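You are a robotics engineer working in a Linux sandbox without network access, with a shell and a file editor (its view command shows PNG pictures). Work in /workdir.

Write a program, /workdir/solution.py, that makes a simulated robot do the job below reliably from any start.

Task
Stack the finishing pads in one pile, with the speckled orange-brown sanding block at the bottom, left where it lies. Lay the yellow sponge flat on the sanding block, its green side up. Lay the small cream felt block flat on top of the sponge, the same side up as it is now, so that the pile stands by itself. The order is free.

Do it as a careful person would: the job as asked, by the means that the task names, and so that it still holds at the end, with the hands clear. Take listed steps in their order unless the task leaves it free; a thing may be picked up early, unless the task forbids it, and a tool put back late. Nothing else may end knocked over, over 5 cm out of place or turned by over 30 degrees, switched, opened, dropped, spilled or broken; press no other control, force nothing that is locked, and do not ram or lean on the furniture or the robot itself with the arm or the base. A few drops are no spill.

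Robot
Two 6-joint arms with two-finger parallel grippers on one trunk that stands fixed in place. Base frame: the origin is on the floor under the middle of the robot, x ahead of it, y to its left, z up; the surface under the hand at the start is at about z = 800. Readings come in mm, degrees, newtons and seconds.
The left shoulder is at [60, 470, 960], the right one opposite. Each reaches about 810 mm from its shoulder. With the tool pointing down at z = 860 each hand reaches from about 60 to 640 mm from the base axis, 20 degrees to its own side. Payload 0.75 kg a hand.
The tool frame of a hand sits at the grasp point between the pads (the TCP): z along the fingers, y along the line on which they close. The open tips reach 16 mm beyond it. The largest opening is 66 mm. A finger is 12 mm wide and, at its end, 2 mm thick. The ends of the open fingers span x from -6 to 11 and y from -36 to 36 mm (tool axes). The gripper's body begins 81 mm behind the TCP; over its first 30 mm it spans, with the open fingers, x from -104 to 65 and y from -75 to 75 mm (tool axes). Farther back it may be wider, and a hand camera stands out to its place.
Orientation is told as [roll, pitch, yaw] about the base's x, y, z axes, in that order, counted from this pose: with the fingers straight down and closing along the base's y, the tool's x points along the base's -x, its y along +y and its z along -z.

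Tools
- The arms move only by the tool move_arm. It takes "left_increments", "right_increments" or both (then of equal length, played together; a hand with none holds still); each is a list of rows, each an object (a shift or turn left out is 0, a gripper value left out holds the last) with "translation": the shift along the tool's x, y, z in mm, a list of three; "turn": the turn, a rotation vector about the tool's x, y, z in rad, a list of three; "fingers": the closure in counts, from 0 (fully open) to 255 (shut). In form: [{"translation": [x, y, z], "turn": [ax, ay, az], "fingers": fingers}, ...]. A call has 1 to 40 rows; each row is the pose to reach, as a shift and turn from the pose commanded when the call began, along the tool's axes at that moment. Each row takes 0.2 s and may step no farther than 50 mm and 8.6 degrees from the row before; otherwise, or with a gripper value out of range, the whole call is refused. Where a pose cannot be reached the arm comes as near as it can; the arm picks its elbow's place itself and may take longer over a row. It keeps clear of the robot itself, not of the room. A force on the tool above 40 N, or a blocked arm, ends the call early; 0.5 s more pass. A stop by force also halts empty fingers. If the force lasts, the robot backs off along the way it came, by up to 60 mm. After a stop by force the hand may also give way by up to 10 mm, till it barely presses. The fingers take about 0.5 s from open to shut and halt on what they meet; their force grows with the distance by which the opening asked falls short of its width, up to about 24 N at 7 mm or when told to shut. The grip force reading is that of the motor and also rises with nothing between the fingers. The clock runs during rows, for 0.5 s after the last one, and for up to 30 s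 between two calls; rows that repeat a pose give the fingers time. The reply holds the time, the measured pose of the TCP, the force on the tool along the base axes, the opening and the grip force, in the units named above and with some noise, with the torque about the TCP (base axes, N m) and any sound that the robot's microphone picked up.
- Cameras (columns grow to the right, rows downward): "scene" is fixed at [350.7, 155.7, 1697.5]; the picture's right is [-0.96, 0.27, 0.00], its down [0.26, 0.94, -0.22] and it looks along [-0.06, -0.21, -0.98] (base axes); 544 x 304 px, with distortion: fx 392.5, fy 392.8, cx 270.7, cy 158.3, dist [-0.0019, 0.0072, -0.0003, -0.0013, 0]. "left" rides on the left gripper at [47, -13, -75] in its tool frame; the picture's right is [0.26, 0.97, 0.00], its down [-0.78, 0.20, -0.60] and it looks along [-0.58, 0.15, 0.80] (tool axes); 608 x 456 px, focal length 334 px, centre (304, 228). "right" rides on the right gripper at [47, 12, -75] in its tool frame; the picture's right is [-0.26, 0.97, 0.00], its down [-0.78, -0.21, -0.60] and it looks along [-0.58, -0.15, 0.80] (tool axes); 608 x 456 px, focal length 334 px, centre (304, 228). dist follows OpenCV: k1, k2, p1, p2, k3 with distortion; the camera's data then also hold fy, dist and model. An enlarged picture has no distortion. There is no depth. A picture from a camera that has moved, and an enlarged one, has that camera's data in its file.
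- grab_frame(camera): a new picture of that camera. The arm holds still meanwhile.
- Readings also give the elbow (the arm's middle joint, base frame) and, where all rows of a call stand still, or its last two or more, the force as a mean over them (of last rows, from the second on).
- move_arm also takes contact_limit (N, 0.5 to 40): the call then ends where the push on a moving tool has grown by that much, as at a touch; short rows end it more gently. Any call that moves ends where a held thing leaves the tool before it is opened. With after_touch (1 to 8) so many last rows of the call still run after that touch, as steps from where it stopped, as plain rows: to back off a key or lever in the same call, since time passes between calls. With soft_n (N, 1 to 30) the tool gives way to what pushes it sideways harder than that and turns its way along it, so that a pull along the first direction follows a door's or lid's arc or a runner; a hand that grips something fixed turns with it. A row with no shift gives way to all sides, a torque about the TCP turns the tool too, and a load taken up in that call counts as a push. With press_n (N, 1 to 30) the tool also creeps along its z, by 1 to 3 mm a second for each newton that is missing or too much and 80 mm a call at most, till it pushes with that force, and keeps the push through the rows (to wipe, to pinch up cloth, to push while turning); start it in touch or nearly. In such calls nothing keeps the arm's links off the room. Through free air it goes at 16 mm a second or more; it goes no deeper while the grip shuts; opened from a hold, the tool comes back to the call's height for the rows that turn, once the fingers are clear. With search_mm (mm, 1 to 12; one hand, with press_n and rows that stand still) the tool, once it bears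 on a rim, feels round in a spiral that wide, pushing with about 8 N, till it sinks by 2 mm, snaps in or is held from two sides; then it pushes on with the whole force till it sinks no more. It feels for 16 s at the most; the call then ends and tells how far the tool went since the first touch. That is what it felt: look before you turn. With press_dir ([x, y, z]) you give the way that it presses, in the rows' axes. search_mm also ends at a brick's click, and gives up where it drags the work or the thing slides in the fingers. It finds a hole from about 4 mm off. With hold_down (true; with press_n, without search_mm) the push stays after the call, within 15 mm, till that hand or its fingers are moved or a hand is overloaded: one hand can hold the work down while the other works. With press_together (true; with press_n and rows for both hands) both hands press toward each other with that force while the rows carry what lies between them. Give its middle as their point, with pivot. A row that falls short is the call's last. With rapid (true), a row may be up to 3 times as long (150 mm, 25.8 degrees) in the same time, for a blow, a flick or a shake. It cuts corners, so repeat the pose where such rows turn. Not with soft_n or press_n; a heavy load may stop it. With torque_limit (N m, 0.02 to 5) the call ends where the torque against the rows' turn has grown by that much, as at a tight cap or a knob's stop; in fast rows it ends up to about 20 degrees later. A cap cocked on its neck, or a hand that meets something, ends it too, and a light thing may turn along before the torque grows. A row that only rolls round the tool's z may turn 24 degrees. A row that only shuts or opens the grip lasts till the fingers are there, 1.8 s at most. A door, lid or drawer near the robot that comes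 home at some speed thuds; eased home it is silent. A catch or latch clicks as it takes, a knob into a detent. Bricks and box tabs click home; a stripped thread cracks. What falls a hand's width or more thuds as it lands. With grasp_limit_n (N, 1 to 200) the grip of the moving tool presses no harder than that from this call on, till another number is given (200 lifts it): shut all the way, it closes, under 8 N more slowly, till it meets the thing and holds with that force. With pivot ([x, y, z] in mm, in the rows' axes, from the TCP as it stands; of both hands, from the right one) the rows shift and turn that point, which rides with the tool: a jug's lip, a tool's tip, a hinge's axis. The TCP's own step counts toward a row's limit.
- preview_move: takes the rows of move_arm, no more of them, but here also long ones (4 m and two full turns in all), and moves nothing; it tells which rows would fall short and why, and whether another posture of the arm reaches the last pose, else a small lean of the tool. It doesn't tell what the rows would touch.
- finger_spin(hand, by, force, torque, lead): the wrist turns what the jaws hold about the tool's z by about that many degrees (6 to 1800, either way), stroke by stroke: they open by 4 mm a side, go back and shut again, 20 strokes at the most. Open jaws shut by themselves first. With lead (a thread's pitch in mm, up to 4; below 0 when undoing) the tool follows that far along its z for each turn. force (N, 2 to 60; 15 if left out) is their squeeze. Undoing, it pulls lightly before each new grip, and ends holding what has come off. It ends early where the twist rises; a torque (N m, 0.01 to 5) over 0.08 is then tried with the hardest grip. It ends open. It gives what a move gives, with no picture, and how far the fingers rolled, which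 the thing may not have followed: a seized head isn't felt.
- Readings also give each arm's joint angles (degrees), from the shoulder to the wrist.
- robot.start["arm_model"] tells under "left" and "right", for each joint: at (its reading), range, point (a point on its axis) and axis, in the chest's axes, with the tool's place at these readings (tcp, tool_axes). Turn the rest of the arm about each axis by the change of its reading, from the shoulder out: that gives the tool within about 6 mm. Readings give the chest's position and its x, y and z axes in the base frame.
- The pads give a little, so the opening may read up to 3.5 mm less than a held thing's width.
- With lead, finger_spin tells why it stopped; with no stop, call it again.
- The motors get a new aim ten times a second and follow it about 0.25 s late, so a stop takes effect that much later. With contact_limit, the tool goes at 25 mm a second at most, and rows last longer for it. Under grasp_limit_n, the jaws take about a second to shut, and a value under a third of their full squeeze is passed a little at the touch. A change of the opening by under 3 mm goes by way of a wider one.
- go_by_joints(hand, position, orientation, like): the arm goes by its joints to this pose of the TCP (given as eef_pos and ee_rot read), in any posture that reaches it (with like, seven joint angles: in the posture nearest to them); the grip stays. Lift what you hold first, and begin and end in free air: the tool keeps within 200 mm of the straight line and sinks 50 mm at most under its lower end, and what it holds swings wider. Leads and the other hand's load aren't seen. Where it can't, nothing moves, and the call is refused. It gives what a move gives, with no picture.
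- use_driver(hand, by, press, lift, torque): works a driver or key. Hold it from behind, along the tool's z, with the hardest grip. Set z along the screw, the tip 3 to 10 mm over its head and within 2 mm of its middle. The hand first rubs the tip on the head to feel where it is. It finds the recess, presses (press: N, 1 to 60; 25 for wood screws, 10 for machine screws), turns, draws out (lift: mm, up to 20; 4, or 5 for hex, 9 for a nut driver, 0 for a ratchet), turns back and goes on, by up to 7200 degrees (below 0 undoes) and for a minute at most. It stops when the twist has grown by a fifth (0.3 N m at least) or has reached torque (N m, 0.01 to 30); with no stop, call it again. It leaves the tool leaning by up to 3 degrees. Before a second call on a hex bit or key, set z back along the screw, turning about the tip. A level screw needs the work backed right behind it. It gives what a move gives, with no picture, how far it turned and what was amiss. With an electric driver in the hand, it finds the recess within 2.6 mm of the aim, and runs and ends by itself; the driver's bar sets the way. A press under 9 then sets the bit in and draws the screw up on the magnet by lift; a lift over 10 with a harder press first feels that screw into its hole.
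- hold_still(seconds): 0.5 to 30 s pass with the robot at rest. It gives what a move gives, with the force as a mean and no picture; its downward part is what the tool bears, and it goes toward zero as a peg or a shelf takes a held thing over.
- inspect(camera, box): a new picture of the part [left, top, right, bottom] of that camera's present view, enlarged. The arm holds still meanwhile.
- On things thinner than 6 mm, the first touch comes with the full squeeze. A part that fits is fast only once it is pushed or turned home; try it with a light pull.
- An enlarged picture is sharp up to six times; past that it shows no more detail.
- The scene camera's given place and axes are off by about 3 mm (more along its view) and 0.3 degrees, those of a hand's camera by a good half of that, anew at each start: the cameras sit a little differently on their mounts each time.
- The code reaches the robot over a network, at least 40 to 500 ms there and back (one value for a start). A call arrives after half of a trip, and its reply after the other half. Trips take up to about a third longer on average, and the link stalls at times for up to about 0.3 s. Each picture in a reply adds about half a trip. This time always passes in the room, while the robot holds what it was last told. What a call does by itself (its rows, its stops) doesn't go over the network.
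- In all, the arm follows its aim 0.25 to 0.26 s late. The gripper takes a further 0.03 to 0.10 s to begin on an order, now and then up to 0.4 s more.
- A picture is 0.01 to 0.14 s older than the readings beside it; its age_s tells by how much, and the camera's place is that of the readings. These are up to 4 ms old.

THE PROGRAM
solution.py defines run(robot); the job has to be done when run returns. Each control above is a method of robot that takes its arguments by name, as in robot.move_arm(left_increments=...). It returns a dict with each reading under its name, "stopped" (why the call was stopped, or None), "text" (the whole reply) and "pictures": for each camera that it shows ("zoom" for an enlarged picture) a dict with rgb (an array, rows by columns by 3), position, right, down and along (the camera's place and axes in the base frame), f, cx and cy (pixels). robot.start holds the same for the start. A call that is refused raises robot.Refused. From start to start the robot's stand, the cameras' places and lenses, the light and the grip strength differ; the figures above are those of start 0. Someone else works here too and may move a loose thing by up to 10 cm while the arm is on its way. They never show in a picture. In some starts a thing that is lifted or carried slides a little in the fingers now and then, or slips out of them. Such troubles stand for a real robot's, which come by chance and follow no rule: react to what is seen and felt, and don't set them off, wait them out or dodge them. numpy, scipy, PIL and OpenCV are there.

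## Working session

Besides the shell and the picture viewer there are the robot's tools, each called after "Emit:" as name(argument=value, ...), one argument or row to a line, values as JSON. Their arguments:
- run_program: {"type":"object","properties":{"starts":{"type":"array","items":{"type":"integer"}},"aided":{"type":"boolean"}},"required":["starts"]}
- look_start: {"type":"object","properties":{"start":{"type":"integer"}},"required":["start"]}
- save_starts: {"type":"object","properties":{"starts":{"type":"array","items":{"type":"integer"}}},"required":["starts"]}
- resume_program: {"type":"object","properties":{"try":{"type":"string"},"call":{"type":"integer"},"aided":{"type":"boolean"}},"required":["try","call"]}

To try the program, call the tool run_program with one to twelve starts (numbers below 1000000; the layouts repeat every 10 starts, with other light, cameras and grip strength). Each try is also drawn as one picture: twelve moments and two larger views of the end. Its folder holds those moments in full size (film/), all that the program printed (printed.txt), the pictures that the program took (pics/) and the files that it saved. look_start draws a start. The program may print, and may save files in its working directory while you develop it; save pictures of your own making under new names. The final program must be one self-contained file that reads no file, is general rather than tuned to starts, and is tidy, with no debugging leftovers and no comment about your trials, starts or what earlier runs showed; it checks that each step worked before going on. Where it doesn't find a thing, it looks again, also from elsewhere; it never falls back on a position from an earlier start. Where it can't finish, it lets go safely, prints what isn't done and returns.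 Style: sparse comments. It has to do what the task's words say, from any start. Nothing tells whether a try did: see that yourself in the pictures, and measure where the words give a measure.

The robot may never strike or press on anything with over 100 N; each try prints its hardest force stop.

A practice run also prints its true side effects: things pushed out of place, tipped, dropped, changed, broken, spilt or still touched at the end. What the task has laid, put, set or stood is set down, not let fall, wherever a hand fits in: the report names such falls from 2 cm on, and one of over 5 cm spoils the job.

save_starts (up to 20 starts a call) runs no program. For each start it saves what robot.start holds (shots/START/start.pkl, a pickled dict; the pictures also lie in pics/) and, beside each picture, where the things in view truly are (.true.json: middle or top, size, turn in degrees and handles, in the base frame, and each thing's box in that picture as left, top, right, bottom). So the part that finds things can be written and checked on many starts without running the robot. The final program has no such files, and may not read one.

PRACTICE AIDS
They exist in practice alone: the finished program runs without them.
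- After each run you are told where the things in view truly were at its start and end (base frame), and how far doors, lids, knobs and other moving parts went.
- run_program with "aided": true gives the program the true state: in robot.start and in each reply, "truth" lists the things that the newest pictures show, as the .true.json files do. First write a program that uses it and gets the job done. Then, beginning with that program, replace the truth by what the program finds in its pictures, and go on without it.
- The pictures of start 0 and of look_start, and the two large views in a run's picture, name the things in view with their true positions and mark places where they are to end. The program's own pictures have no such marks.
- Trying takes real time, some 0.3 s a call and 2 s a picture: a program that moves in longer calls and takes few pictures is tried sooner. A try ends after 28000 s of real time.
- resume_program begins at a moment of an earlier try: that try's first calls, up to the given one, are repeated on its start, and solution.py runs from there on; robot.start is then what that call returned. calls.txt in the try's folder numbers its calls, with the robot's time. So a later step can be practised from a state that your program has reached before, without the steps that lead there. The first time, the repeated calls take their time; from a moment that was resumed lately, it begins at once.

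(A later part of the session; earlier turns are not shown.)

View /workdir/runs/029_start5864/film.png

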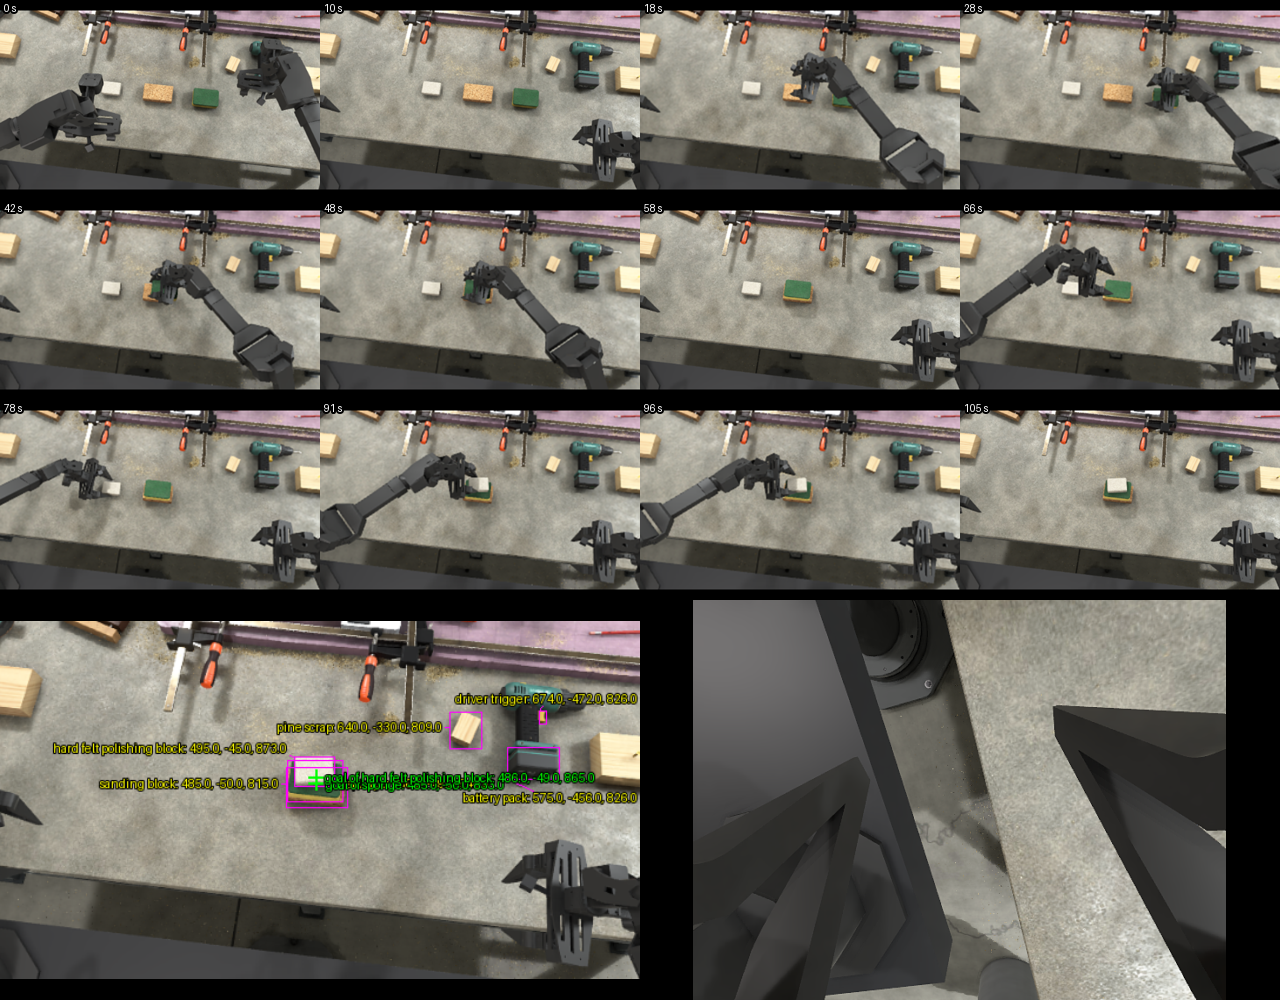

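Emit:
run_program(
  starts=[86717,97828,108939,219040,330151,441264,552377,663488],
)

```text
start 86717: the program ran to its end; ended at 103 s after 60 calls; force stops 0; side effects: none; picture: runs/030_start86717/film.png
truly, at the start (base frame, mm): sponge middle [485.0, -230.0, 816.0]; sanding block middle [485.0, -50.0, 815.0], turned -90.0 degrees; hard felt polishing block middle [485.0, 130.0, 811.0], turned -90.0 degrees; pine scrap middle [640.0, -330.0, 809.0], turned -20.0 degrees; battery pack middle [575.0, -456.0, 826.0], turned -90.0 degrees; left long clamp screw handle middle [701.0, 182.0, 852.0], turned to 0.0 degrees (shut -3888.0, open 216.0); right long clamp screw handle middle [706.0, -127.0, 852.0], turned to -0.0 degrees (shut -3024.0, open 1080.0); left long clamp clutch tab middle [739.0, 217.0, 853.0], turned to -0.0 degrees (shut 0.0, open 9.0); right long clamp clutch tab middle [750.0, -177.0, 853.0], turned to -0.0 degrees (shut 0.0, open 9.0)
truly, at the end (base frame, mm): sponge middle [487.0, -49.0, 846.0]; sanding block middle [485.0, -50.0, 815.0], turned -90.0 degrees; hard felt polishing block middle [488.0, -52.0, 873.0], turned -82.0 degrees
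truly, parts that move: left long clamp screw handle turns from -3888 (shut) to 216 (open) degrees: 0 at the start, 0 to 0 on the way, 0 at the end; right long clamp screw handle turns from -3024 (shut) to 1080 (open) degrees: -0 at the start, -0 to -0 on the way, -0 at the end; left long clamp clutch tab turns from 0 (shut) to 9 (open) degrees: -0 at the start, -0 to -0 on the way, -0 at the end; right long clamp clutch tab turns from 0 (shut) to 9 (open) degrees: -0 at the start, -0 to -0 on the way, -0 at the end; steel nail slides from -12 (shut) to 20 (open) mm: 0 at the start, 0 to 0 on the way, 0 at the end; right long clamp sliding jaw slides from 68 (shut) to 1000 (open) mm: 871.4 at the start, 871.4 to 871.4 on the way, 871.4 at the end; right long clamp swivel pad slides from -21 (shut) to 8 (open) mm: -0 at the start, -0 to -0 on the way, -0 at the end; left long clamp sliding jaw slides from 68 (shut) to 1000 (open) mm: 876.5 at the start, 876.5 to 876.5 on the way, 876.5 at the end
The pile stands.

start 97828: the program ran to its end; ended at 93 s after 60 calls; force stops 0; side effects: none; picture: runs/030_start97828/film.png
truly, at the start (base frame, mm): sponge middle [435.0, -230.0, 816.0]; sanding block middle [435.0, -50.0, 815.0], turned -90.0 degrees; hard felt polishing block middle [435.0, 130.0, 811.0], turned -90.0 degrees; battery pack middle [525.0, -456.0, 826.0], turned -90.0 degrees; pine scrap middle [590.0, -330.0, 809.0], turned -20.0 degrees; right long clamp screw handle middle [656.0, -127.0, 852.0], turned to -0.0 degrees (shut -3024.0, open 1080.0); cordless driver middle [618.0, -460.0, 826.0], turned -90.0 degrees; driver trigger middle [624.0, -472.0, 826.0], slid to -0.0 (shut 0.0, open 8.0); right long clamp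 clutch tab middle [700.0, -177.0, 853.0], turned to -0.0 degrees (shut 0.0, open 9.0); right long clamp sliding jaw middle [715.0, -192.0, 853.0], slid to 871.4 (shut 68.0, open 1000.0); left long clamp screw handle middle [651.0, 182.0, 852.0], turned to 0.0 degrees (shut -3888.0, open 216.0); right long clamp swivel pad middle [762.0, -135.0, 852.0], slid to -0.0 (shut -21.0, open 8.0); near cross clamp sliding jaw middle [779.0, -228.0, 837.0], slid to 458.2 (shut 68.0, open 1000.0)
truly, at the end (base frame, mm): sponge middle [438.0, -51.0, 846.0]; sanding block middle [435.0, -50.0, 815.0], turned -90.0 degrees; hard felt polishing block middle [439.0, -51.0, 873.0], turned -90.0 degrees; left long clamp screw handle middle [651.0, 182.0, 852.0], turned to 0.0 degrees (shut -3888.0, open 216.0)
truly, parts that move: right long clamp screw handle turns from -3024 (shut) to 1080 (open) degrees: -0 at the start, -0 to -0 on the way, -0 at the end; driver trigger slides from 0 (shut) to 8 (open) mm: -0 at the start, -0 to -0 on the way, -0 at the end; right long clamp clutch tab turns from 0 (shut) to 9 (open) degrees: -0 at the start, -0 to -0 on the way, -0 at the end; right long clamp sliding jaw slides from 68 (shut) to 1000 (open) mm: 871.4 at the start, 871.4 to 871.4 on the way, 871.4 at the end; left long clamp screw handle turns from -3888 (shut) to 216 (open) degrees: 0 at the start, 0 to 0 on the way, 0 at the end; right long clamp swivel pad slides from -21 (shut) to 8 (open) mm: -0 at the start, -0 to -0 on the way, -0 at the end; near cross clamp sliding jaw slides from 68 (shut) to 1000 (open) mm: 458.2 at the start, 458.2 to 458.2 on the way, 458.2 at the end; left long clamp clutch tab turns from 0 (shut) to 9 (open) degrees: -0 at the start, -0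 to -0 on the way, -0 at the end
The pile stands.

start 108939: the program ran to its end; ended at 110 s after 60 calls; force stops 0; side effects: none; picture: runs/030_start108939/film.png
truly, at the start (base frame, mm): sponge middle [435.0, -180.0, 816.0]; sanding block middle [435.0, 0.0, 815.0], turned -90.0 degrees; hard felt polishing block middle [435.0, 180.0, 811.0], turned -90.0 degrees; left long clamp screw handle middle [651.0, 232.0, 852.0], turned to 0.0 degrees (shut -3888.0, open 216.0); right long clamp screw handle middle [656.0, -77.0, 852.0], turned to -0.0 degrees (shut -3024.0, open 1080.0); pine scrap middle [590.0, -280.0, 809.0], turned -20.0 degrees; battery pack middle [525.0, -406.0, 826.0], turned -90.0 degrees; left long clamp clutch tab middle [689.0, 267.0, 853.0], turned to -0.0 degrees (shut 0.0, open 9.0); right long clamp clutch tab middle [700.0, -127.0, 853.0], turned to -0.0 degrees (shut 0.0, open 9.0); left long clamp sliding jaw middle [704.0, 284.0, 853.0], slid to 876.5 (shut 68.0, open 1000.0); right long clamp sliding jaw middle [715.0, -141.0, 853.0], slid to 871.4 (shut 68.0, open 1000.0)
truly, at the end (base frame, mm): sponge middle [436.0, -1.0, 846.0]; sanding block middle [435.0, 0.0, 815.0], turned -90.0 degrees; hard felt polishing block middle [436.0, 1.0, 873.0], turned -90.0 degrees; battery pack middle [525.0, -406.0, 826.0], turned -90.0 degrees; pine scrap middle [590.0, -280.0, 809.0], turned -20.0 degrees; driver trigger middle [625.0, -422.0, 826.0], slid to -0.0 (shut 0.0, open 8.0); cordless driver middle [618.0, -410.0, 826.0], turned -90.0 degrees; pine block with screws middle [555.0, -650.0, 819.0], turned -90.0 degrees; driver chuck middle [665.0, -490.0, 826.0], turned to 0.0 degrees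 (shut 0.0, open 360.0)
truly, parts that move: left long clamp screw handle turns from -3888 (shut) to 216 (open) degrees: 0 at the start, 0 to 0 on the way, 0 at the end; right long clamp screw handle turns from -3024 (shut) to 1080 (open) degrees: -0 at the start, -0 to -0 on the way, -0 at the end; left long clamp clutch tab turns from 0 (shut) to 9 (open) degrees: -0 at the start, -0 to -0 on the way, -0 at the end; right long clamp clutch tab turns from 0 (shut) to 9 (open) degrees: -0 at the start, -0 to -0 on the way, -0 at the end; left long clamp sliding jaw slides from 68 (shut) to 1000 (open) mm: 876.5 at the start, 876.5 to 876.5 on the way, 876.5 at the end; right long clamp sliding jaw slides from 68 (shut) to 1000 (open) mm: 871.4 at the start, 871.4 to 871.4 on the way, 871.4 at the end; driver trigger slides from 0 (shut) to 8 (open) mm: -0 at the start, -0 to -0 on the way, -0 at the end; driver chuck turns from 0 (shut) to 360 (open) degrees: 0 at the start, 0 to 0 on the way, 0 at the end
The pile stands.

start 219040: the program ran to its end; ended at 94 s after 60 calls; force stops 0; side effects: none; picture: runs/030_start219040/film.png
truly, at the start (base frame, mm): sponge middle [435.0, -180.0, 816.0]; sanding block middle [435.0, 0.0, 815.0], turned -90.0 degrees; hard felt polishing block middle [435.0, 180.0, 811.0], turned -90.0 degrees; battery pack middle [525.0, -406.0, 826.0], turned -90.0 degrees; pine scrap middle [590.0, -280.0, 809.0], turned -20.0 degrees; left long clamp screw handle middle [651.0, 232.0, 852.0], turned to 0.0 degrees (shut -3888.0, open 216.0); right long clamp screw handle middle [656.0, -77.0, 852.0], turned to -0.0 degrees (shut -3024.0, open 1080.0); cordless driver middle [618.0, -410.0, 826.0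], turned -90.0 degrees; driver trigger middle [624.0, -422.0, 826.0], slid to -0.0 (shut 0.0, open 8.0); right long clamp clutch tab middle [700.0, -127.0, 853.0], turned to -0.0 degrees (shut 0.0, open 9.0); left long clamp clutch tab middle [689.0, 267.0, 853.0], turned to -0.0 degrees (shut 0.0, open 9.0); right long clamp sliding jaw middle [715.0, -142.0, 853.0], slid to 871.4 (shut 68.0, open 1000.0); left long clamp sliding jaw middle [704.0, 284.0, 853.0], slid to 876.5 (shut 68.0, open 1000.0)
truly, at the end (base frame, mm): sponge middle [436.0, -1.0, 846.0]; sanding block middle [435.0, 0.0, 815.0], turned -90.0 degrees; hard felt polishing block middle [437.0, 1.0, 873.0], turned -91.0 degrees; battery pack middle [525.0, -406.0, 826.0], turned -90.0 degrees; pine scrap middle [590.0, -280.0, 809.0], turned -20.0 degrees; driver trigger middle [624.0, -422.0, 826.0], slid to -0.0 (shut 0.0, open 8.0); cordless driver middle [618.0, -410.0, 826.0], turned -90.0 degrees; pine block with screws middle [555.0, -650.0, 819.0], turned -90.0 degrees; driver chuck middle [665.0, -491.0, 826.0], turned to 0.0 degrees (shut 0.0, open 360.0)
truly, parts that move: left long clamp screw handle turns from -3888 (shut) to 216 (open) degrees: 0 at the start, 0 to 0 on the way, 0 at the end; right long clamp screw handle turns from -3024 (shut) to 1080 (open) degrees: -0 at the start, -0 to -0 on the way, -0 at the end; driver trigger slides from 0 (shut) to 8 (open) mm: -0 at the start, -0 to -0 on the way, -0 at the end; right long clamp clutch tab turns from 0 (shut) to 9 (open) degrees: -0 at the start, -0 to -0 on the way, -0 at the end; left long clamp clutch tab turns from 0 (shut) to 9 (open) degrees: -0 at the start, -0 to -0 on the way, -0 at the end; right long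 clamp sliding jaw slides from 68 (shut) to 1000 (open) mm: 871.4 at the start, 871.4 to 871.4 on the way, 871.4 at the end; left long clamp sliding jaw slides from 68 (shut) to 1000 (open) mm: 876.5 at the start, 876.5 to 876.5 on the way, 876.5 at the end; driver chuck turns from 0 (shut) to 360 (open) degrees: 0 at the start, 0 to 0 on the way, 0 at the end
The pile stands.

start 330151: the program ran to its end; ended at 97 s after 60 calls; force stops 0; side effects: none; picture: runs/030_start330151/film.png
truly, at the start (base frame, mm): sponge middle [485.0, -230.0, 816.0]; sanding block middle [485.0, -50.0, 815.0], turned -90.0 degrees; hard felt polishing block middle [485.0, 130.0, 811.0], turned -90.0 degrees; battery pack middle [575.0, -456.0, 826.0], turned -90.0 degrees; pine scrap middle [640.0, -330.0, 809.0], turned -20.0 degrees; left long clamp screw handle middle [701.0, 182.0, 852.0], turned to 0.0 degrees (shut -3888.0, open 216.0); cordless driver middle [668.0, -460.0, 826.0], turned -90.0 degrees; driver trigger middle [674.0, -472.0, 826.0], slid to -0.0 (shut 0.0, open 8.0); right long clamp screw handle middle [706.0, -127.0, 852.0], turned to -0.0 degrees (shut -3024.0, open 1080.0); right long clamp clutch tab middle [750.0, -177.0, 853.0], turned to -0.0 degrees (shut 0.0, open 9.0); right long clamp sliding jaw middle [765.0, -192.0, 853.0], slid to 871.4 (shut 68.0, open 1000.0); left long clamp clutch tab middle [739.0, 217.0, 853.0], turned to -0.0 degrees (shut 0.0, open 9.0)
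truly, at the end (base frame, mm): sponge middle [486.0, -51.0, 846.0]; sanding block middle [485.0, -50.0, 815.0], turned -90.0 degrees; hard felt polishing block middle [481.0, -52.0, 873.0], turned -83.0 degrees; battery pack middle [575.0, -456.0, 826.0], turned -90.0 degrees; pine scrap middle [640.0, -330.0, 809.0], turned -20.0 degrees; driver trigger middle [674.0, -472.0, 826.0], slid to -0.0 (shut 0.0, open 8.0)
truly, parts that move: left long clamp screw handle turns from -3888 (shut) to 216 (open) degrees: 0 at the start, 0 to 0 on the way, 0 at the end; driver trigger slides from 0 (shut) to 8 (open) mm: -0 at the start, -0 to -0 on the way, -0 at the end; right long clamp screw handle turns from -3024 (shut) to 1080 (open) degrees: -0 at the start, -0 to -0 on the way, -0 at the end; right long clamp clutch tab turns from 0 (shut) to 9 (open) degrees: -0 at the start, -0 to -0 on the way, -0 at the end; right long clamp sliding jaw slides from 68 (shut) to 1000 (open) mm: 871.4 at the start, 871.4 to 871.4 on the way, 871.4 at the end; left long clamp clutch tab turns from 0 (shut) to 9 (open) degrees: -0 at the start, -0 to -0 on the way, -0 at the end; right long clamp swivel pad slides from -21 (shut) to 8 (open) mm: -0 at the start, -0 to -0 on the way, -0 at the end; left long clamp sliding jaw slides from 68 (shut) to 1000 (open) mm: 876.5 at the start, 876.5 to 876.5 on the way, 876.5 at the end
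The pile stands.

start 441264: the program ran to its end; ended at 103 s after 60 calls; force stops 0; side effects: none; picture: runs/030_start441264/film.png
truly, at the start (base frame, mm): sponge middle [485.0, -230.0, 816.0]; sanding block middle [485.0, -50.0, 815.0], turned -90.0 degrees; hard felt polishing block middle [485.0, 130.0, 811.0], turned -90.0 degrees; battery pack middle [575.0, -456.0, 826.0], turned -90.0 degrees; pine scrap middle [640.0, -330.0, 809.0], turned -20.0 degrees; left long clamp screw handle middle [701.0, 182.0, 852.0], turned to 0.0 degrees (shut -3888.0, open 216.0); right long clamp screw handle middle [706.0, -127.0, 852.0], turned to -0.0 degrees (shut -3024.0, open 1080.0); cordless driver middle [668.0, -460.0, 826.0], turned -90.0 degrees; driver trigger middle [675.0, -472.0, 826.0], slid to -0.0 (shut 0.0, open 8.0); right long clamp clutch tab middle [750.0, -177.0, 853.0], turned to -0.0 degrees (shut 0.0, open 9.0); left long clamp clutch tab middle [739.0, 217.0, 853.0], turned to -0.0 degrees (shut 0.0, open 9.0); right long clamp sliding jaw middle [765.0, -191.0, 853.0], slid to 871.4 (shut 68.0, open 1000.0)
truly, at the end (base frame, mm): sponge middle [486.0, -50.0, 846.0]; sanding block middle [485.0, -50.0, 815.0], turned -90.0 degrees; hard felt polishing block middle [494.0, -47.0, 873.0], turned -81.0 degrees; battery pack middle [575.0, -456.0, 826.0], turned -90.0 degrees; pine scrap middle [640.0, -330.0, 809.0], turned -20.0 degrees
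truly, parts that move: left long clamp screw handle turns from -3888 (shut) to 216 (open) degrees: 0 at the start, 0 to 0 on the way, 0 at the end; right long clamp screw handle turns from -3024 (shut) to 1080 (open) degrees: -0 at the start, -0 to -0 on the way, -0 at the end; driver trigger slides from 0 (shut) to 8 (open) mm: -0 at the start, -0 to -0 on the way, -0 at the end; right long clamp clutch tab turns from 0 (shut) to 9 (open) degrees: -0 at the start, -0 to -0 on the way, -0 at the end; left long clamp clutch tab turns from 0 (shut) to 9 (open) degrees: -0 at the start, -0 to -0 on the way, -0 at the end; right long clamp sliding jaw slides from 68 (shut) to 1000 (open) mm: 871.4 at the start, 871.4 to 871.4 on the way, 871.4 at the end; right long clamp swivel pad slides from -21 (shut) to 8 (open) mm: -0 at the start, -0 to -0 on the way, -0 at the end; left long clamp sliding jaw slides from 68 (shut) to 1000 (open) mm: 876.5 at the start, 876.5 to 876.5 on the way, 876.5 at the end
The pile stands.

start 552377: the program ran to its end; ended at 120 s after 65 calls; force stops 1, the hardest at 40 N; side effects: none; picture: runs/030_start552377/film.png
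truly, at the start (base frame, mm): sponge middle [485.0, -230.0, 816.0]; sanding block middle [485.0, -50.0, 815.0], turned -90.0 degrees; hard felt polishing block middle [485.0, 130.0, 811.0], turned -90.0 degrees; pine scrap middle [640.0, -330.0, 809.0], turned -20.0 degrees
truly, at the end (base frame, mm): sponge middle [466.0, -13.0, 846.0]; sanding block middle [478.0, -47.0, 815.0], turned -86.0 degrees; hard felt polishing block middle [485.0, 130.0, 811.0], turned -90.0 degrees; battery pack middle [575.0, -456.0, 826.0], turned -90.0 degrees; pine scrap middle [640.0, -330.0, 809.0], turned -20.0 degrees
truly, parts that move: driver trigger slides from 0 (shut) to 8 (open) mm: -0 at the start, -0 to -0 on the way, -0 at the end; right long clamp screw handle turns from -3024 (shut) to 1080 (open) degrees: -0 at the start, -0 to -0 on the way, -0 at the end; right long clamp clutch tab turns from 0 (shut) to 9 (open) degrees: -0 at the start, -0 to -0 on the way, -0 at the end; left long clamp screw handle turns from -3888 (shut) to 216 (open) degrees: 0 at the start, 0 to 0 on the way, 0 at the end; right long clamp sliding jaw slides from 68 (shut) to 1000 (open) mm: 871.4 at the start, 871.4 to 871.4 on the way, 871.4 at the end; right long clamp swivel pad slides from -21 (shut) to 8 (open) mm: -0 at the start, -0 to -0 on the way, -0 at the end; left long clamp clutch tab turns from 0 (shut) to 9 (open) degrees: -0 at the start, -0 to -0 on the way, -0 at the end; left long clamp sliding jaw slides from 68 (shut) to 1000 (open) mm: 876.5 at the start, 876.5 to 876.5 on the way, 876.5 at the end
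Trying again: stopped in row 3 (left hand): the force on the tool passed its limit at 40 N (the readings are from after the stop); the commanded pose is now the measured one.
Trying again: the sponge is out of reach.
Trying again: the sponge is out of reach.
Trying again: the sponge is out of reach.
Trying again: the sponge is out of reach.
Not done: the sponge is not known to lie on the sanding block.
Not done: the felt block is not known to lie on the sponge.

start 663488: the program ran to its end; ended at 100 s after 63 calls; force stops 0; side effects: none; picture: runs/030_start663488/film.png
truly, at the start (base frame, mm): sponge middle [435.0, -230.0, 816.0]; sanding block middle [435.0, -50.0, 815.0], turned -90.0 degrees; hard felt polishing block middle [435.0, 130.0, 811.0], turned -90.0 degrees; pine scrap middle [590.0, -330.0, 809.0], turned -20.0 degrees; battery pack middle [525.0, -456.0, 826.0], turned -90.0 degrees; left long clamp screw handle middle [651.0, 182.0, 852.0], turned to 0.0 degrees (shut -3888.0, open 216.0); right long clamp screw handle middle [656.0, -127.0, 852.0], turned to -0.0 degrees (shut -3024.0, open 1080.0); right long clamp clutch tab middle [700.0, -177.0, 853.0], turned to -0.0 degrees (shut 0.0, open 9.0); left long clamp clutch tab middle [689.0, 217.0, 853.0], turned to -0.0 degrees (shut 0.0, open 9.0); cordless driver middle [618.0, -460.0, 826.0], turned -90.0 degrees; right long clamp sliding jaw middle [715.0, -192.0, 853.0], slid to 871.4 (shut 68.0, open 1000.0); driver trigger middle [624.0, -472.0, 826.0], slid to -0.0 (shut 0.0, open 8.0); left long clamp sliding jaw middle [704.0, 234.0, 853.0], slid to 876.5 (shut 68.0, open 1000.0)
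truly, at the end (base frame, mm): sponge middle [437.0, -46.0, 846.0]; sanding block middle [435.0, -50.0, 815.0], turned -90.0 degrees; hard felt polishing block middle [438.0, -43.0, 873.0], turned -90.0 degrees; battery pack middle [525.0, -456.0, 826.0], turned -90.0 degrees; pine scrap middle [590.0, -330.0, 809.0], turned -20.0 degrees; driver trigger middle [624.0, -472.0, 826.0], slid to -0.0 (shut 0.0, open 8.0); cordless driver middle [618.0, -460.0, 826.0], turned -90.0 degrees
truly, parts that move: left long clamp screw handle turns from -3888 (shut) to 216 (open) degrees: 0 at the start, 0 to 0 on the way, 0 at the end; right long clamp screw handle turns from -3024 (shut) to 1080 (open) degrees: -0 at the start, -0 to -0 on the way, -0 at the end; right long clamp clutch tab turns from 0 (shut) to 9 (open) degrees: -0 at the start, -0 to -0 on the way, -0 at the end; left long clamp clutch tab turns from 0 (shut) to 9 (open) degrees: -0 at the start, -0 to -0 on the way, -0 at the end; right long clamp sliding jaw slides from 68 (shut) to 1000 (open) mm: 871.4 at the start, 871.4 to 871.4 on the way, 871.4 at the end; driver trigger slides from 0 (shut) to 8 (open) mm: -0 at the start, -0 to -0 on the way, -0 at the end; left long clamp sliding jaw slides from 68 (shut) to 1000 (open) mm: 876.5 at the start, 876.5 to 876.5 on the way, 876.5 at the end; right long clamp swivel pad slides from -21 (shut) to 8 (open) mm: -0 at the start, -0 to -0 on the way, -0 at the end
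The pile stands.
```

```bash
cd /workdir; ls runs/030_start552377 runs/030_start552377/pics | head -120; cat runs/030_start552377/printed.txt; cat runs/030_start552377/calls.txt
```

```text
runs/030_start552377:
calls.txt
film
film.png
pics
printed.txt
solution.py

runs/030_start552377/pics:
000_left.json
000_left.png
000_right.json
000_right.png
000_scene.json
000_scene.png
004_scene.json
004_scene.png
007_right.json
007_right.png
009_right.json
009_right.png
011_right.json
011_right.png
014_right.json
014_right.png
016_right.json
016_right.png
019_right.json
019_right.png
025_right.json
025_right.png
028_right.json
028_right.png
030_right.json
030_right.png
038_right.json
038_right.png
040_scene.json
040_scene.png
043_left.json
043_left.png
045_left.json
045_left.png
047_left.json
047_left.png
050_left.json
050_left.png
052_left.json
052_left.png
055_left.json
055_left.png
061_left.json
061_left.png
064_left.json
064_left.png
066_left.json
066_left.png
077_scene.json
077_scene.png
078_scene.json
078_scene.png
079_scene.json
079_scene.png
080_scene.json
080_scene.png
081_scene.json
081_scene.png
Trying again: stopped in row 3 (left hand): the force on the tool passed its limit at 40 N (the readings are from after the stop); the commanded pose is now the measured one.
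Trying again: the sponge is out of reach.
Trying again: the sponge is out of reach.
Trying again: the sponge is out of reach.
Trying again: the sponge is out of reach.
Not done: the sponge is not known to lie on the sanding block.
Not done: the felt block is not known to lie on the sponge.
1 4.9 s move_arm
2 9.7 s move_arm
3 9.8 s grab_frame
4 17.3 s move_arm
5 17.4 s grab_frame
6 19.0 s move_arm
7 19.1 s grab_frame
8 21.9 s move_arm
9 22.0 s grab_frame
10 23.8 s move_arm
11 23.9 s grab_frame
12 26.6 s move_arm
13 26.8 s grab_frame
14 28.9 s move_arm
15 29.1 s grab_frame
16 31.2 s move_arm
17 32.7 s move_arm
18 34.0 s move_arm
19 35.7 s move_arm
20 35.8 s grab_frame
21 39.6 s move_arm
22 39.7 s grab_frame
23 41.9 s move_arm
24 42.1 s grab_frame
25 43.9 s move_arm
26 45.8 s move_arm
27 47.8 s move_arm
28 49.9 s move_arm
29 52.1 s move_arm
30 52.3 s grab_frame
31 55.9 s move_arm
32 56.0 s grab_frame
33 63.8 s move_arm
34 63.9 s grab_frame
35 65.6 s move_arm
36 65.8 s grab_frame
37 68.3 s move_arm
38 68.5 s grab_frame
39 70.0 s move_arm
40 70.2 s grab_frame
41 72.6 s move_arm
42 73.0 s grab_frame
43 75.1 s move_arm
44 75.2 s grab_frame
45 76.8 s move_arm
46 78.2 s move_arm
47 79.5 s move_arm
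48 81.1 s move_arm
49 81.4 s grab_frame
50 86.2 s move_arm
51 86.3 s grab_frame
52 87.6 s move_arm
53 87.7 s grab_frame
54 91.9 s move_arm
55 95.0 s move_arm
56 96.4 s move_arm
57 97.7 s move_arm
58 99.7 s move_arm
59 102.2 s move_arm
60 105.7 s move_arm
61 105.8 s grab_frame
62 109.5 s grab_frame
63 113.1 s grab_frame
64 116.7 s grab_frame
65 120.3 s grab_frame
```

```bash
cd /workdir; cat my/p3.py
```

```text
# --------------------------------------------------------------------- job

class Grasp:
    """Fingertips at (x, z) in the pad's frame, reached by coming down lead mm farther out."""

    def __init__(self, lean, x, z, lead, closure):
        self.lean, self.x, self.lead, self.closure = lean, x, lead, closure
        self.hold = tool(x, z, lean)
        self.down = tool(x + lead, z, lean)
        self.clear = tool(x + lead, z + 32, lean)

    def squared(self, held):
        """The pad's pose in the tool frame once the jaws have centred and squared it."""
        D = self.hold @ held
        return inv(self.hold) @ pose(turn(rotvec(D) * (0, 1, 0)), D[:3, 3] * (1, 0, 1))


# The sponge is as wide as the open jaws: they slide on over its rounded far corners and pinch it lightly.
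GRASPS = {SPONGE: [Grasp(lean, 50, -9, 16, 46) for lean in (28, 33)],
          FELT: [Grasp(lean, x, -5, 0, 255) for lean, x in ((25, 8), (30, 4), (35, 0), (35, -8))]}
GRIPPER = np.array([(x, y, 15) for x in (-1, 8) for y in (-36, 36)] +
                   [(x, y, -20) for x in (-14, 16) for y in (-50, -37, 37, 50)] +
                   [(x, y, -81) for x in (-104, -70, -35) for y in range(-75, 76, 30)])
ENDS = (np.eye(4), flat(yaw=np.pi))
SKEWS = [flat(yaw=np.radians(degrees)) for degrees in (0, -8, 8, -16, 16, -32, 32, -48, 48)]
CLOSE = (30, 24, 18, 14, 10, 7, 4, 3, 3)
LOOSE = (15, 15, 10, 6, 6, 8)
SUPPORT = {SPONGE: BLOCK, FELT: SPONGE}
# The gripped felt would shove the soft sponge aside, so it is let go just above it.
GAP = {SPONGE: 0, FELT: 8}


def on_top(pad, support, place):
    return place @ flat(z=(support.height + pad.height) / 2)


def beneath(pad, upper, place):
    return place @ flat(z=-(upper.height + pad.height) / 2)


def find_near(view, pad, guess, share=.35):
    """The pad's pose in a hand's view: at the guess, leaning there, or elsewhere; None if it is not seen."""
    fits = [Fit(view, pad, guess, LOOSE, CLOSE)]
    if fits[0].match < .85:
        for tilt in np.radians([(0, 20, 0), (0, -20, 0), (25, 0, 0), (-25, 0, 0)]):
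            fits.append(Fit(view, pad, guess @ pose(turn(tilt), (0, 0, 8)), LOOSE, CLOSE))
        fits += search(view, pad, guess[2, 3], LOOSE, CLOSE[2:])
    fits = [fit for fit in fits if fit.match > .6 and fit.match + fit.colour > 1.35 and fit.seen > share
            and -20 < fit.pose[2, 3] - TABLE - pad.height / 2 < 85]
    if fits:
        return facing(max(fits, key=lambda fit: fit.match - tilt_of(fit.pose) / 200).pose, guess)


class Hold:
    """One hand's dealings with a pad, from the approach to the release."""

    def __init__(self, arm, pad, grasp):
        self.arm, self.pad, self.grasp = arm, pad, grasp
        self.held = inv(grasp.hold)  # the pad's pose in the tool frame

    @property
    def pose(self):
        return self.arm.now @ self.held

    def move(self, *places, step):
        self.arm.go(*(T @ inv(self.held) for T in places), step=step)

    def approach(self, place):
        """Lower the open fingers beside the pad, looking as they go; gives its pose."""
        for stage in (self.grasp.clear, self.grasp.down):
            self.arm.go(place @ stage, step=8)
            fit = Fit(self.arm.look(), self.pad, place, (4, 4, 2, 1, 1, 2), CLOSE[1:], rising=self.pad is FELT)
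            if fit.match < .5 or not near(place, fit.pose, 10, 8):
                raise Stopped(f'the {self.pad.name} is not under the fingers')
            place = fit.pose
        return place

    def pick_up(self, place):
        self.move(place, step=3)
        self.held = grasped = self.grasp.squared(inv(self.arm.now) @ place)
        self.arm.pinch(self.grasp.closure)
        self.move(flat(z=22) @ self.pose, step=8)
        self.check()
        if not near(grasped, self.held, 12, 10):
            raise Stopped(f'the {self.pad.name} slips in the fingers')

    def track(self, view):
        """Follow the pad as it slides in the fingers; false if they have lost it."""
        if self.pad is FELT:
            fit = Fit(view, FELT, self.pose, (6, 1, 3, 1, 4, 1), CLOSE, rising=True)
            holding = abs(self.arm.width - FELT.width) < 7
        else:
            fit = Fit(view, self.pad, self.pose, (6, 2, 3, 1.5, 5, 2), CLOSE)
            holding = fit.match > .6 and fit.colour > .6 and near(self.pose, fit.pose, 25, 30)
        if holding and fit.match > .6:
            self.held = inv(self.arm.now) @ fit.pose
        return holding

    def check(self):
        view = self.arm.look()
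        if not self.track(view):
            raise Stopped(f'the {self.pad.name} is not in the fingers')
        return view

    def carry(self, goal, z):
        """Bring the pad over the goal, level and with its centre at height z."""
        self.move(*(flat(*T[:2, 3], z, yaw_of(T)) for T in (self.pose, goal)), step=15)

    def aim(self, target, below):
        """Hover beside the target, where the support shows; gives the target as corrected by that sight."""
        aside = flat(5, 20 * self.arm.side) if self.pad is FELT else flat(-25, 0)
        self.carry(target @ aside, target[2, 3] + 12)
        view = self.check()
        view.hide(apply(self.pose, self.pad.body), 4)
        fit = Fit(view, SUPPORT[self.pad], below, (5, 5, 1.5, .5, .5, 2), CLOSE[2:])
        if fit.match < .55 or not near(below, fit.pose, 15, 8):
            raise Stopped(f'the {SUPPORT[self.pad].name} has been moved')
        return levelled(fit.pose) @ inv(below) @ target

    def lower(self, target):
        self.move(flat(z=8) @ target, step=6)
        self.check()
        self.move(target, step=3)

    def put_back(self, place):
        if self.track(self.arm.look()):
            self.carry(place, max(self.pose[2, 3], place[2, 3] + 12))
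            self.move(flat(z=4) @ place, step=6)

    def release(self):
        self.arm.grip(0)
        ahead = levelled(self.arm.now @ inv(self.grasp.hold))[:2, 0]
        self.arm.go(flat(*self.grasp.lead * ahead, 1) @ self.arm.now, step=4)
        self.arm.go(flat(z=36) @ self.arm.now, step=8)


class Job:
    def __init__(self, robot):
        self.robot = robot
        self.arms = [Arm(robot, 'left'), Arm(robot, 'right')]
        self.places = {}
        self.decoys = {pad: [] for pad in PILE}
        self.checked = False
        self.scene = None

    def park_all_but(self, busy):
        for arm in self.arms:
            if arm is not busy:
                arm.park()

    # ---- where things are

    def rests_on(self, pad, support, margin):
        if pad not in self.places or support not in self.places:
            return False
        return norm((self.places[pad] - self.places[support])[:2, 3]) < margin

    def overlaps(self, pad, other):
        return other in self.places and pad.overlaps(self.places[pad], other, self.places[other])

    def rule_out(self, pad):
        self.decoys[pad].append(self.places.pop(pad))
        self.checked = False

    def adopt(self, pad, poses):
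        """Believe the first of these poses that has not been ruled out."""
        for T in poses:
            if all(norm((T - decoy)[:2, 3]) > 25 for decoy in self.decoys[pad]):
                self.places[pad], self.checked = levelled(T), False
                return True
        return False

    def settle_heights(self, eye):
        """Put each pad at the height of what it lies on, along its line of sight."""
        for k, pad in enumerate(PILE):
            centre, z = self.places[pad][:3, 3], TABLE
            for lower in PILE[:k]:
                if lower.distance(self.places[lower], centre, 2) < 0:
                    z = max(z, self.places[lower][2, 3] + lower.height / 2)
            ray = centre - eye
            self.places[pad] = flat(*ray * (z + pad.height / 2 - centre[2]) / ray[2]) @ self.places[pad]

    def locate(self, pad, above):
        """Take a pad's place from the scene, unless its known place is covered or still holds."""
        view, old = self.scene, self.places.get(pad)
        z = TABLE + pad.height / 2 if old is None else old[2, 3]
        fits = search(view, pad, z, (6, 6, .3, .3, .3, 6), (4, 3, 2, 2))
        if fits and min(fits[0].match, fits[0].colour, fits[0].seen) > .93:
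            self.decoys[pad].clear()
        found = [fit.pose for fit in fits
                 if fit.seen > .7 or any(pad.overlaps(fit.pose, upper, self.places[upper], 15) for upper in above)]
        if old is None or (view.share(view.free, apply(old, pad.face)) > .7
                           and not any(near(old, T, 12, 10) for T in found)):
            self.places.pop(pad, None)
            self.adopt(pad, found)

    def hiding_places(self, pad):
        """Under the next pad of the pile, if this one's colour shows round it."""
        return [beneath(pad, upper, T) for upper, T in self.places.items() if SUPPORT.get(upper) is pad
                and self.scene.share(self.scene.likeness[pad.colour], apply(T, pad.face * 1.5)) > .03]

    def survey(self):
        self.park_all_but(None)
        self.scene = View(self.robot.grab_frame(camera='scene')['pictures']['scene'])
        self.scene.hide_dark()
        above = []
        for pad in PILE[::-1]:
            self.locate(pad, above)
            if pad in self.places:
                self.scene.hide(apply(self.places[pad], pad.body), 1)
                above.append(pad)
        for pad in PILE[::-1]:
            if pad not in self.places and not self.adopt(pad, self.hiding_places(pad)):
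                self.sweep(pad)
        self.settle_heights(self.scene.pose[:3, 3])

    def sweep(self, pad):
        """Search the table with the hands' cameras."""
        for x, y in ((450, 250), (480, 60), (560, 330), (450, -250), (480, -60), (560, -330)):
            arm = self.arms[y < 0]
            self.park_all_but(arm)
            view = arm.slant(np.array([x, y, TABLE + 70]))
            for _, guess in candidates(view, pad, TABLE + pad.height / 2, count=2):
                seen = find_near(arm.slant(guess[:3, 3] + (0, 0, 30)), pad, guess, .8)
                if seen is not None:
                    self.places[pad], self.checked = flat(*seen[:2, 3], guess[2, 3], yaw_of(seen)), False
                    return
        raise Stopped(f'the {pad.name} is not in sight')

    def examine(self, arm, pad, place, lean):
        """Look down on a pad from two heights; gives its pose as this arm measures it."""
        for heights in ((100, 135), (55, 75)):
            for height in heights:
                arm.travel(arm.within_reach(levelled(place) @ tool(15, height, lean), 580))
                seen = find_near(arm.look(), pad, place)
                if seen is not None:
                    break
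            else:
                self.rule_out(pad)
                raise Stopped(f'the {pad.name} is not where it was')
            if tilt_of(seen) > 12:
                place = seen
                continue
            same = near(levelled(place), levelled(seen), 32, 13)
            place = arm.level(seen, yaw_of(place if same else seen))
            if not same:
                self.places[pad], self.checked = flat(z=self.places[pad][2, 3] - place[2, 3]) @ place, False
                raise Stopped(f'the {pad.name} has been moved')
        return place

    def check_pile(self, first):
        """Measure how the pads lie on one another, from one side or else from the other."""
        pile = PILE[::-1] if self.rests_on(FELT, SPONGE, 40) else PILE[1::-1]
        for arm in sorted(self.arms, key=lambda arm: arm is not first):
            self.park_all_but(arm)
            view = arm.slant(self.places[SPONGE][:3, 3])
            seen, error, slack = {}, np.eye(4), (12, 12, 6, 3, 3, 8)
            for pad in pile:
                guesses = [error @ self.places[pad]] + [beneath(pad, *upper) for upper in list(seen.items())[-1:]]
                fit = max((Fit(view, pad, guess, slack, CLOSE, whole=pad is FELT) for guess in guesses),
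                          key=lambda fit: fit.match * fit.seen)
                if fit.match < .55 or fit.seen < .15 or tilt_of(fit.pose) > 12:
                    break
                seen[pad] = facing(fit.pose, guesses[0])
                error = seen[pad] @ inv(self.places[pad])
                slack = (10, 10, 1.5, 2, 2, 6) if pad is FELT else (10, 10, .5, .5, .5, 6)
                view.hide(apply(fit.pose, pad.body), 3)
            else:
                for pad in pile:
                    D = inv(seen[BLOCK]) @ seen[pad]
                    height = self.places[pad][2, 3] - self.places[BLOCK][2, 3]
                    self.places[pad] = self.places[BLOCK] @ flat(*D[:2, 3], height, yaw_of(D))
                self.checked = True
                return
        self.rule_out(pad)
        raise Stopped(f'the {pad.name} does not lie in the pile')

    # ---- planning

    def crowding(self, pad, poses):
        """How far the gripper comes within 5 mm of the table or the other pads."""
        points = np.vstack([apply(T, GRIPPER) for T in poses])
        gaps = [other.distance(place, points) for other, place in self.places.items() if other is not pad]
        return max(0, 5 - np.min(gaps + [points[:, 2] - TABLE]))

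    def ways(self, pad, start, goal, arms, skews=SKEWS):
        """Costed ways to take the pad from start to goal with one hand."""
        for arm, a, b, grasp, skew in itertools.product(arms, ENDS, ENDS, GRASPS[pad], skews):
            source, target = start @ a, goal @ b @ skew
            poses = [source @ grasp.down, target @ grasp.down]
            stretch = max(norm(arm.wrist(flat(z=20) @ T)) for T in poses)
            if stretch > 590:
                continue
            turnouts = np.degrees([arm.turnout(T) for T in poses])
            crowding = self.crowding(pad, poses + [source @ grasp.hold])
            if np.ptp(turnouts) < 150 and abs(turnouts - 180).max() < 172 and crowding < 12:
                cost = max(0, stretch - 572) + abs(np.degrees(yaw_of(skew))) + 10 * crowding
                yield cost + .3 * (grasp.lean - grasp.x) + .03 * np.ptp(turnouts), arm, grasp, source, target

    def free_spots(self, pad):
        """Places on the bare table, to either side of the sanding block."""
        x, y, _ = self.places[BLOCK][:3, 3]
        for dx, dy, yaw in itertools.product((0, -40), (-180, 180, -250, 250), np.radians(range(0, 180, 30))):
            spot = flat(x + dx, y + dy, TABLE + pad.height / 2, yaw)
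            ground = apply(spot, pad.face * (1.6, 1.9, -1))
            ground = ground[pad.distance(self.places[pad], ground, 2) > 10]
            if len(ground) > 30 and self.scene.share(self.scene.bare, ground) > .9:
                yield spot

    def plan(self, pad, to_pile, start, arms):
        """The best way onto the pile, if that is wanted and can be had; else the best way to a free spot."""
        goal = on_top(pad, SUPPORT[pad], self.places[SUPPORT[pad]])
        ways = list(self.ways(pad, start, goal, arms)) if to_pile else []
        direct = bool(ways)
        for spot in () if direct else self.free_spots(pad):
            first = min(self.ways(pad, start, spot, arms, SKEWS[:1]), key=lambda way: way[0], default=None)
            if first:
                onward = min((way[0] for way in self.ways(pad, spot, goal, self.arms, SKEWS[:5])), default=300)
                ways.append((first[0] + onward, *first[1:]))
        if not ways:
            raise Stopped(f'the {pad.name} is out of reach')
        return *min(ways, key=lambda way: way[0])[1:], direct

    # ---- the steps

    def transfer(self, pad, to_pile):
        arm, grasp, source, target, to_pile = self.plan(pad, to_pile, self.places[pad], self.arms)
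        self.park_all_but(arm)
        support = SUPPORT[pad]
        mapped = facing(self.places[support], target)
        if to_pile:
            below = self.examine(arm, support, mapped, grasp.lean)
            if tilt_of(below) > 1:
                self.rule_out(support)
                raise Stopped(f'the {support.name} does not lie flat')
        twist_at_pile = arm.twist
        place = self.examine(arm, pad, source, grasp.lean)
        if tilt_of(place) > 1:
            arm, grasp, source, target, to_pile = self.plan(pad, False, place, [arm])
            place = self.examine(arm, pad, source, grasp.lean)

        hold = Hold(arm, pad, grasp)
        place = hold.approach(place)
        try:
            hold.pick_up(place)
            if to_pile:
                arm.twist = twist_at_pile
                hold.lower(hold.aim(flat(z=GAP[pad]) @ below @ inv(mapped) @ target, below))
            else:
                highest = max(T[2, 3] + other.height / 2 for other, T in self.places.items() if other is not pad)
                hold.carry(target, highest + pad.height / 2 + 16)
                hold.lower(flat(z=4) @ target)
            self.places[pad], self.checked = target, False
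        except Stopped:
            hold.put_back(place)
            raise
        finally:
            hold.release()
        if to_pile:
            self.check_pile(arm)

    def next_move(self):
        """The pad to move and whether it goes onto the pile; one that is in the way goes onto the table first."""
        if not self.rests_on(SPONGE, BLOCK, 15):
            if self.overlaps(FELT, SPONGE) or self.overlaps(FELT, BLOCK):
                return FELT, False
            return SPONGE, not self.overlaps(SPONGE, BLOCK)
        if not self.rests_on(FELT, SPONGE, 17):
            return FELT, not self.overlaps(FELT, SPONGE)

    def stack(self):
        troubles = []
        for _ in range(14):
            try:
                self.survey()
                if not self.checked and self.rests_on(SPONGE, BLOCK, 28):
                    self.check_pile(self.arms[int(self.places[SPONGE][1, 3] < 0)])
                if self.next_move():
                    self.transfer(*self.next_move())
                if self.checked and not self.next_move():
                    break
            except Stopped as why:
                troubles.append(str(why))
                if troubles.count(str(why)) > 4:
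                    break
                print(f'Trying again: {why}.')
        self.park_all_but(None)


def run(robot):
    job = Job(robot)
    try:
        job.stack()
    except Stopped as why:
        print(f'Stopped: {why}.')
    undone = [pad for pad in SUPPORT if not (job.checked and job.rests_on(pad, SUPPORT[pad], 17))]
    for pad in undone:
        print(f'Not done: the {pad.name} is not known to lie on the {SUPPORT[pad].name}.')
    if not undone:
        print('The pile stands.')
```

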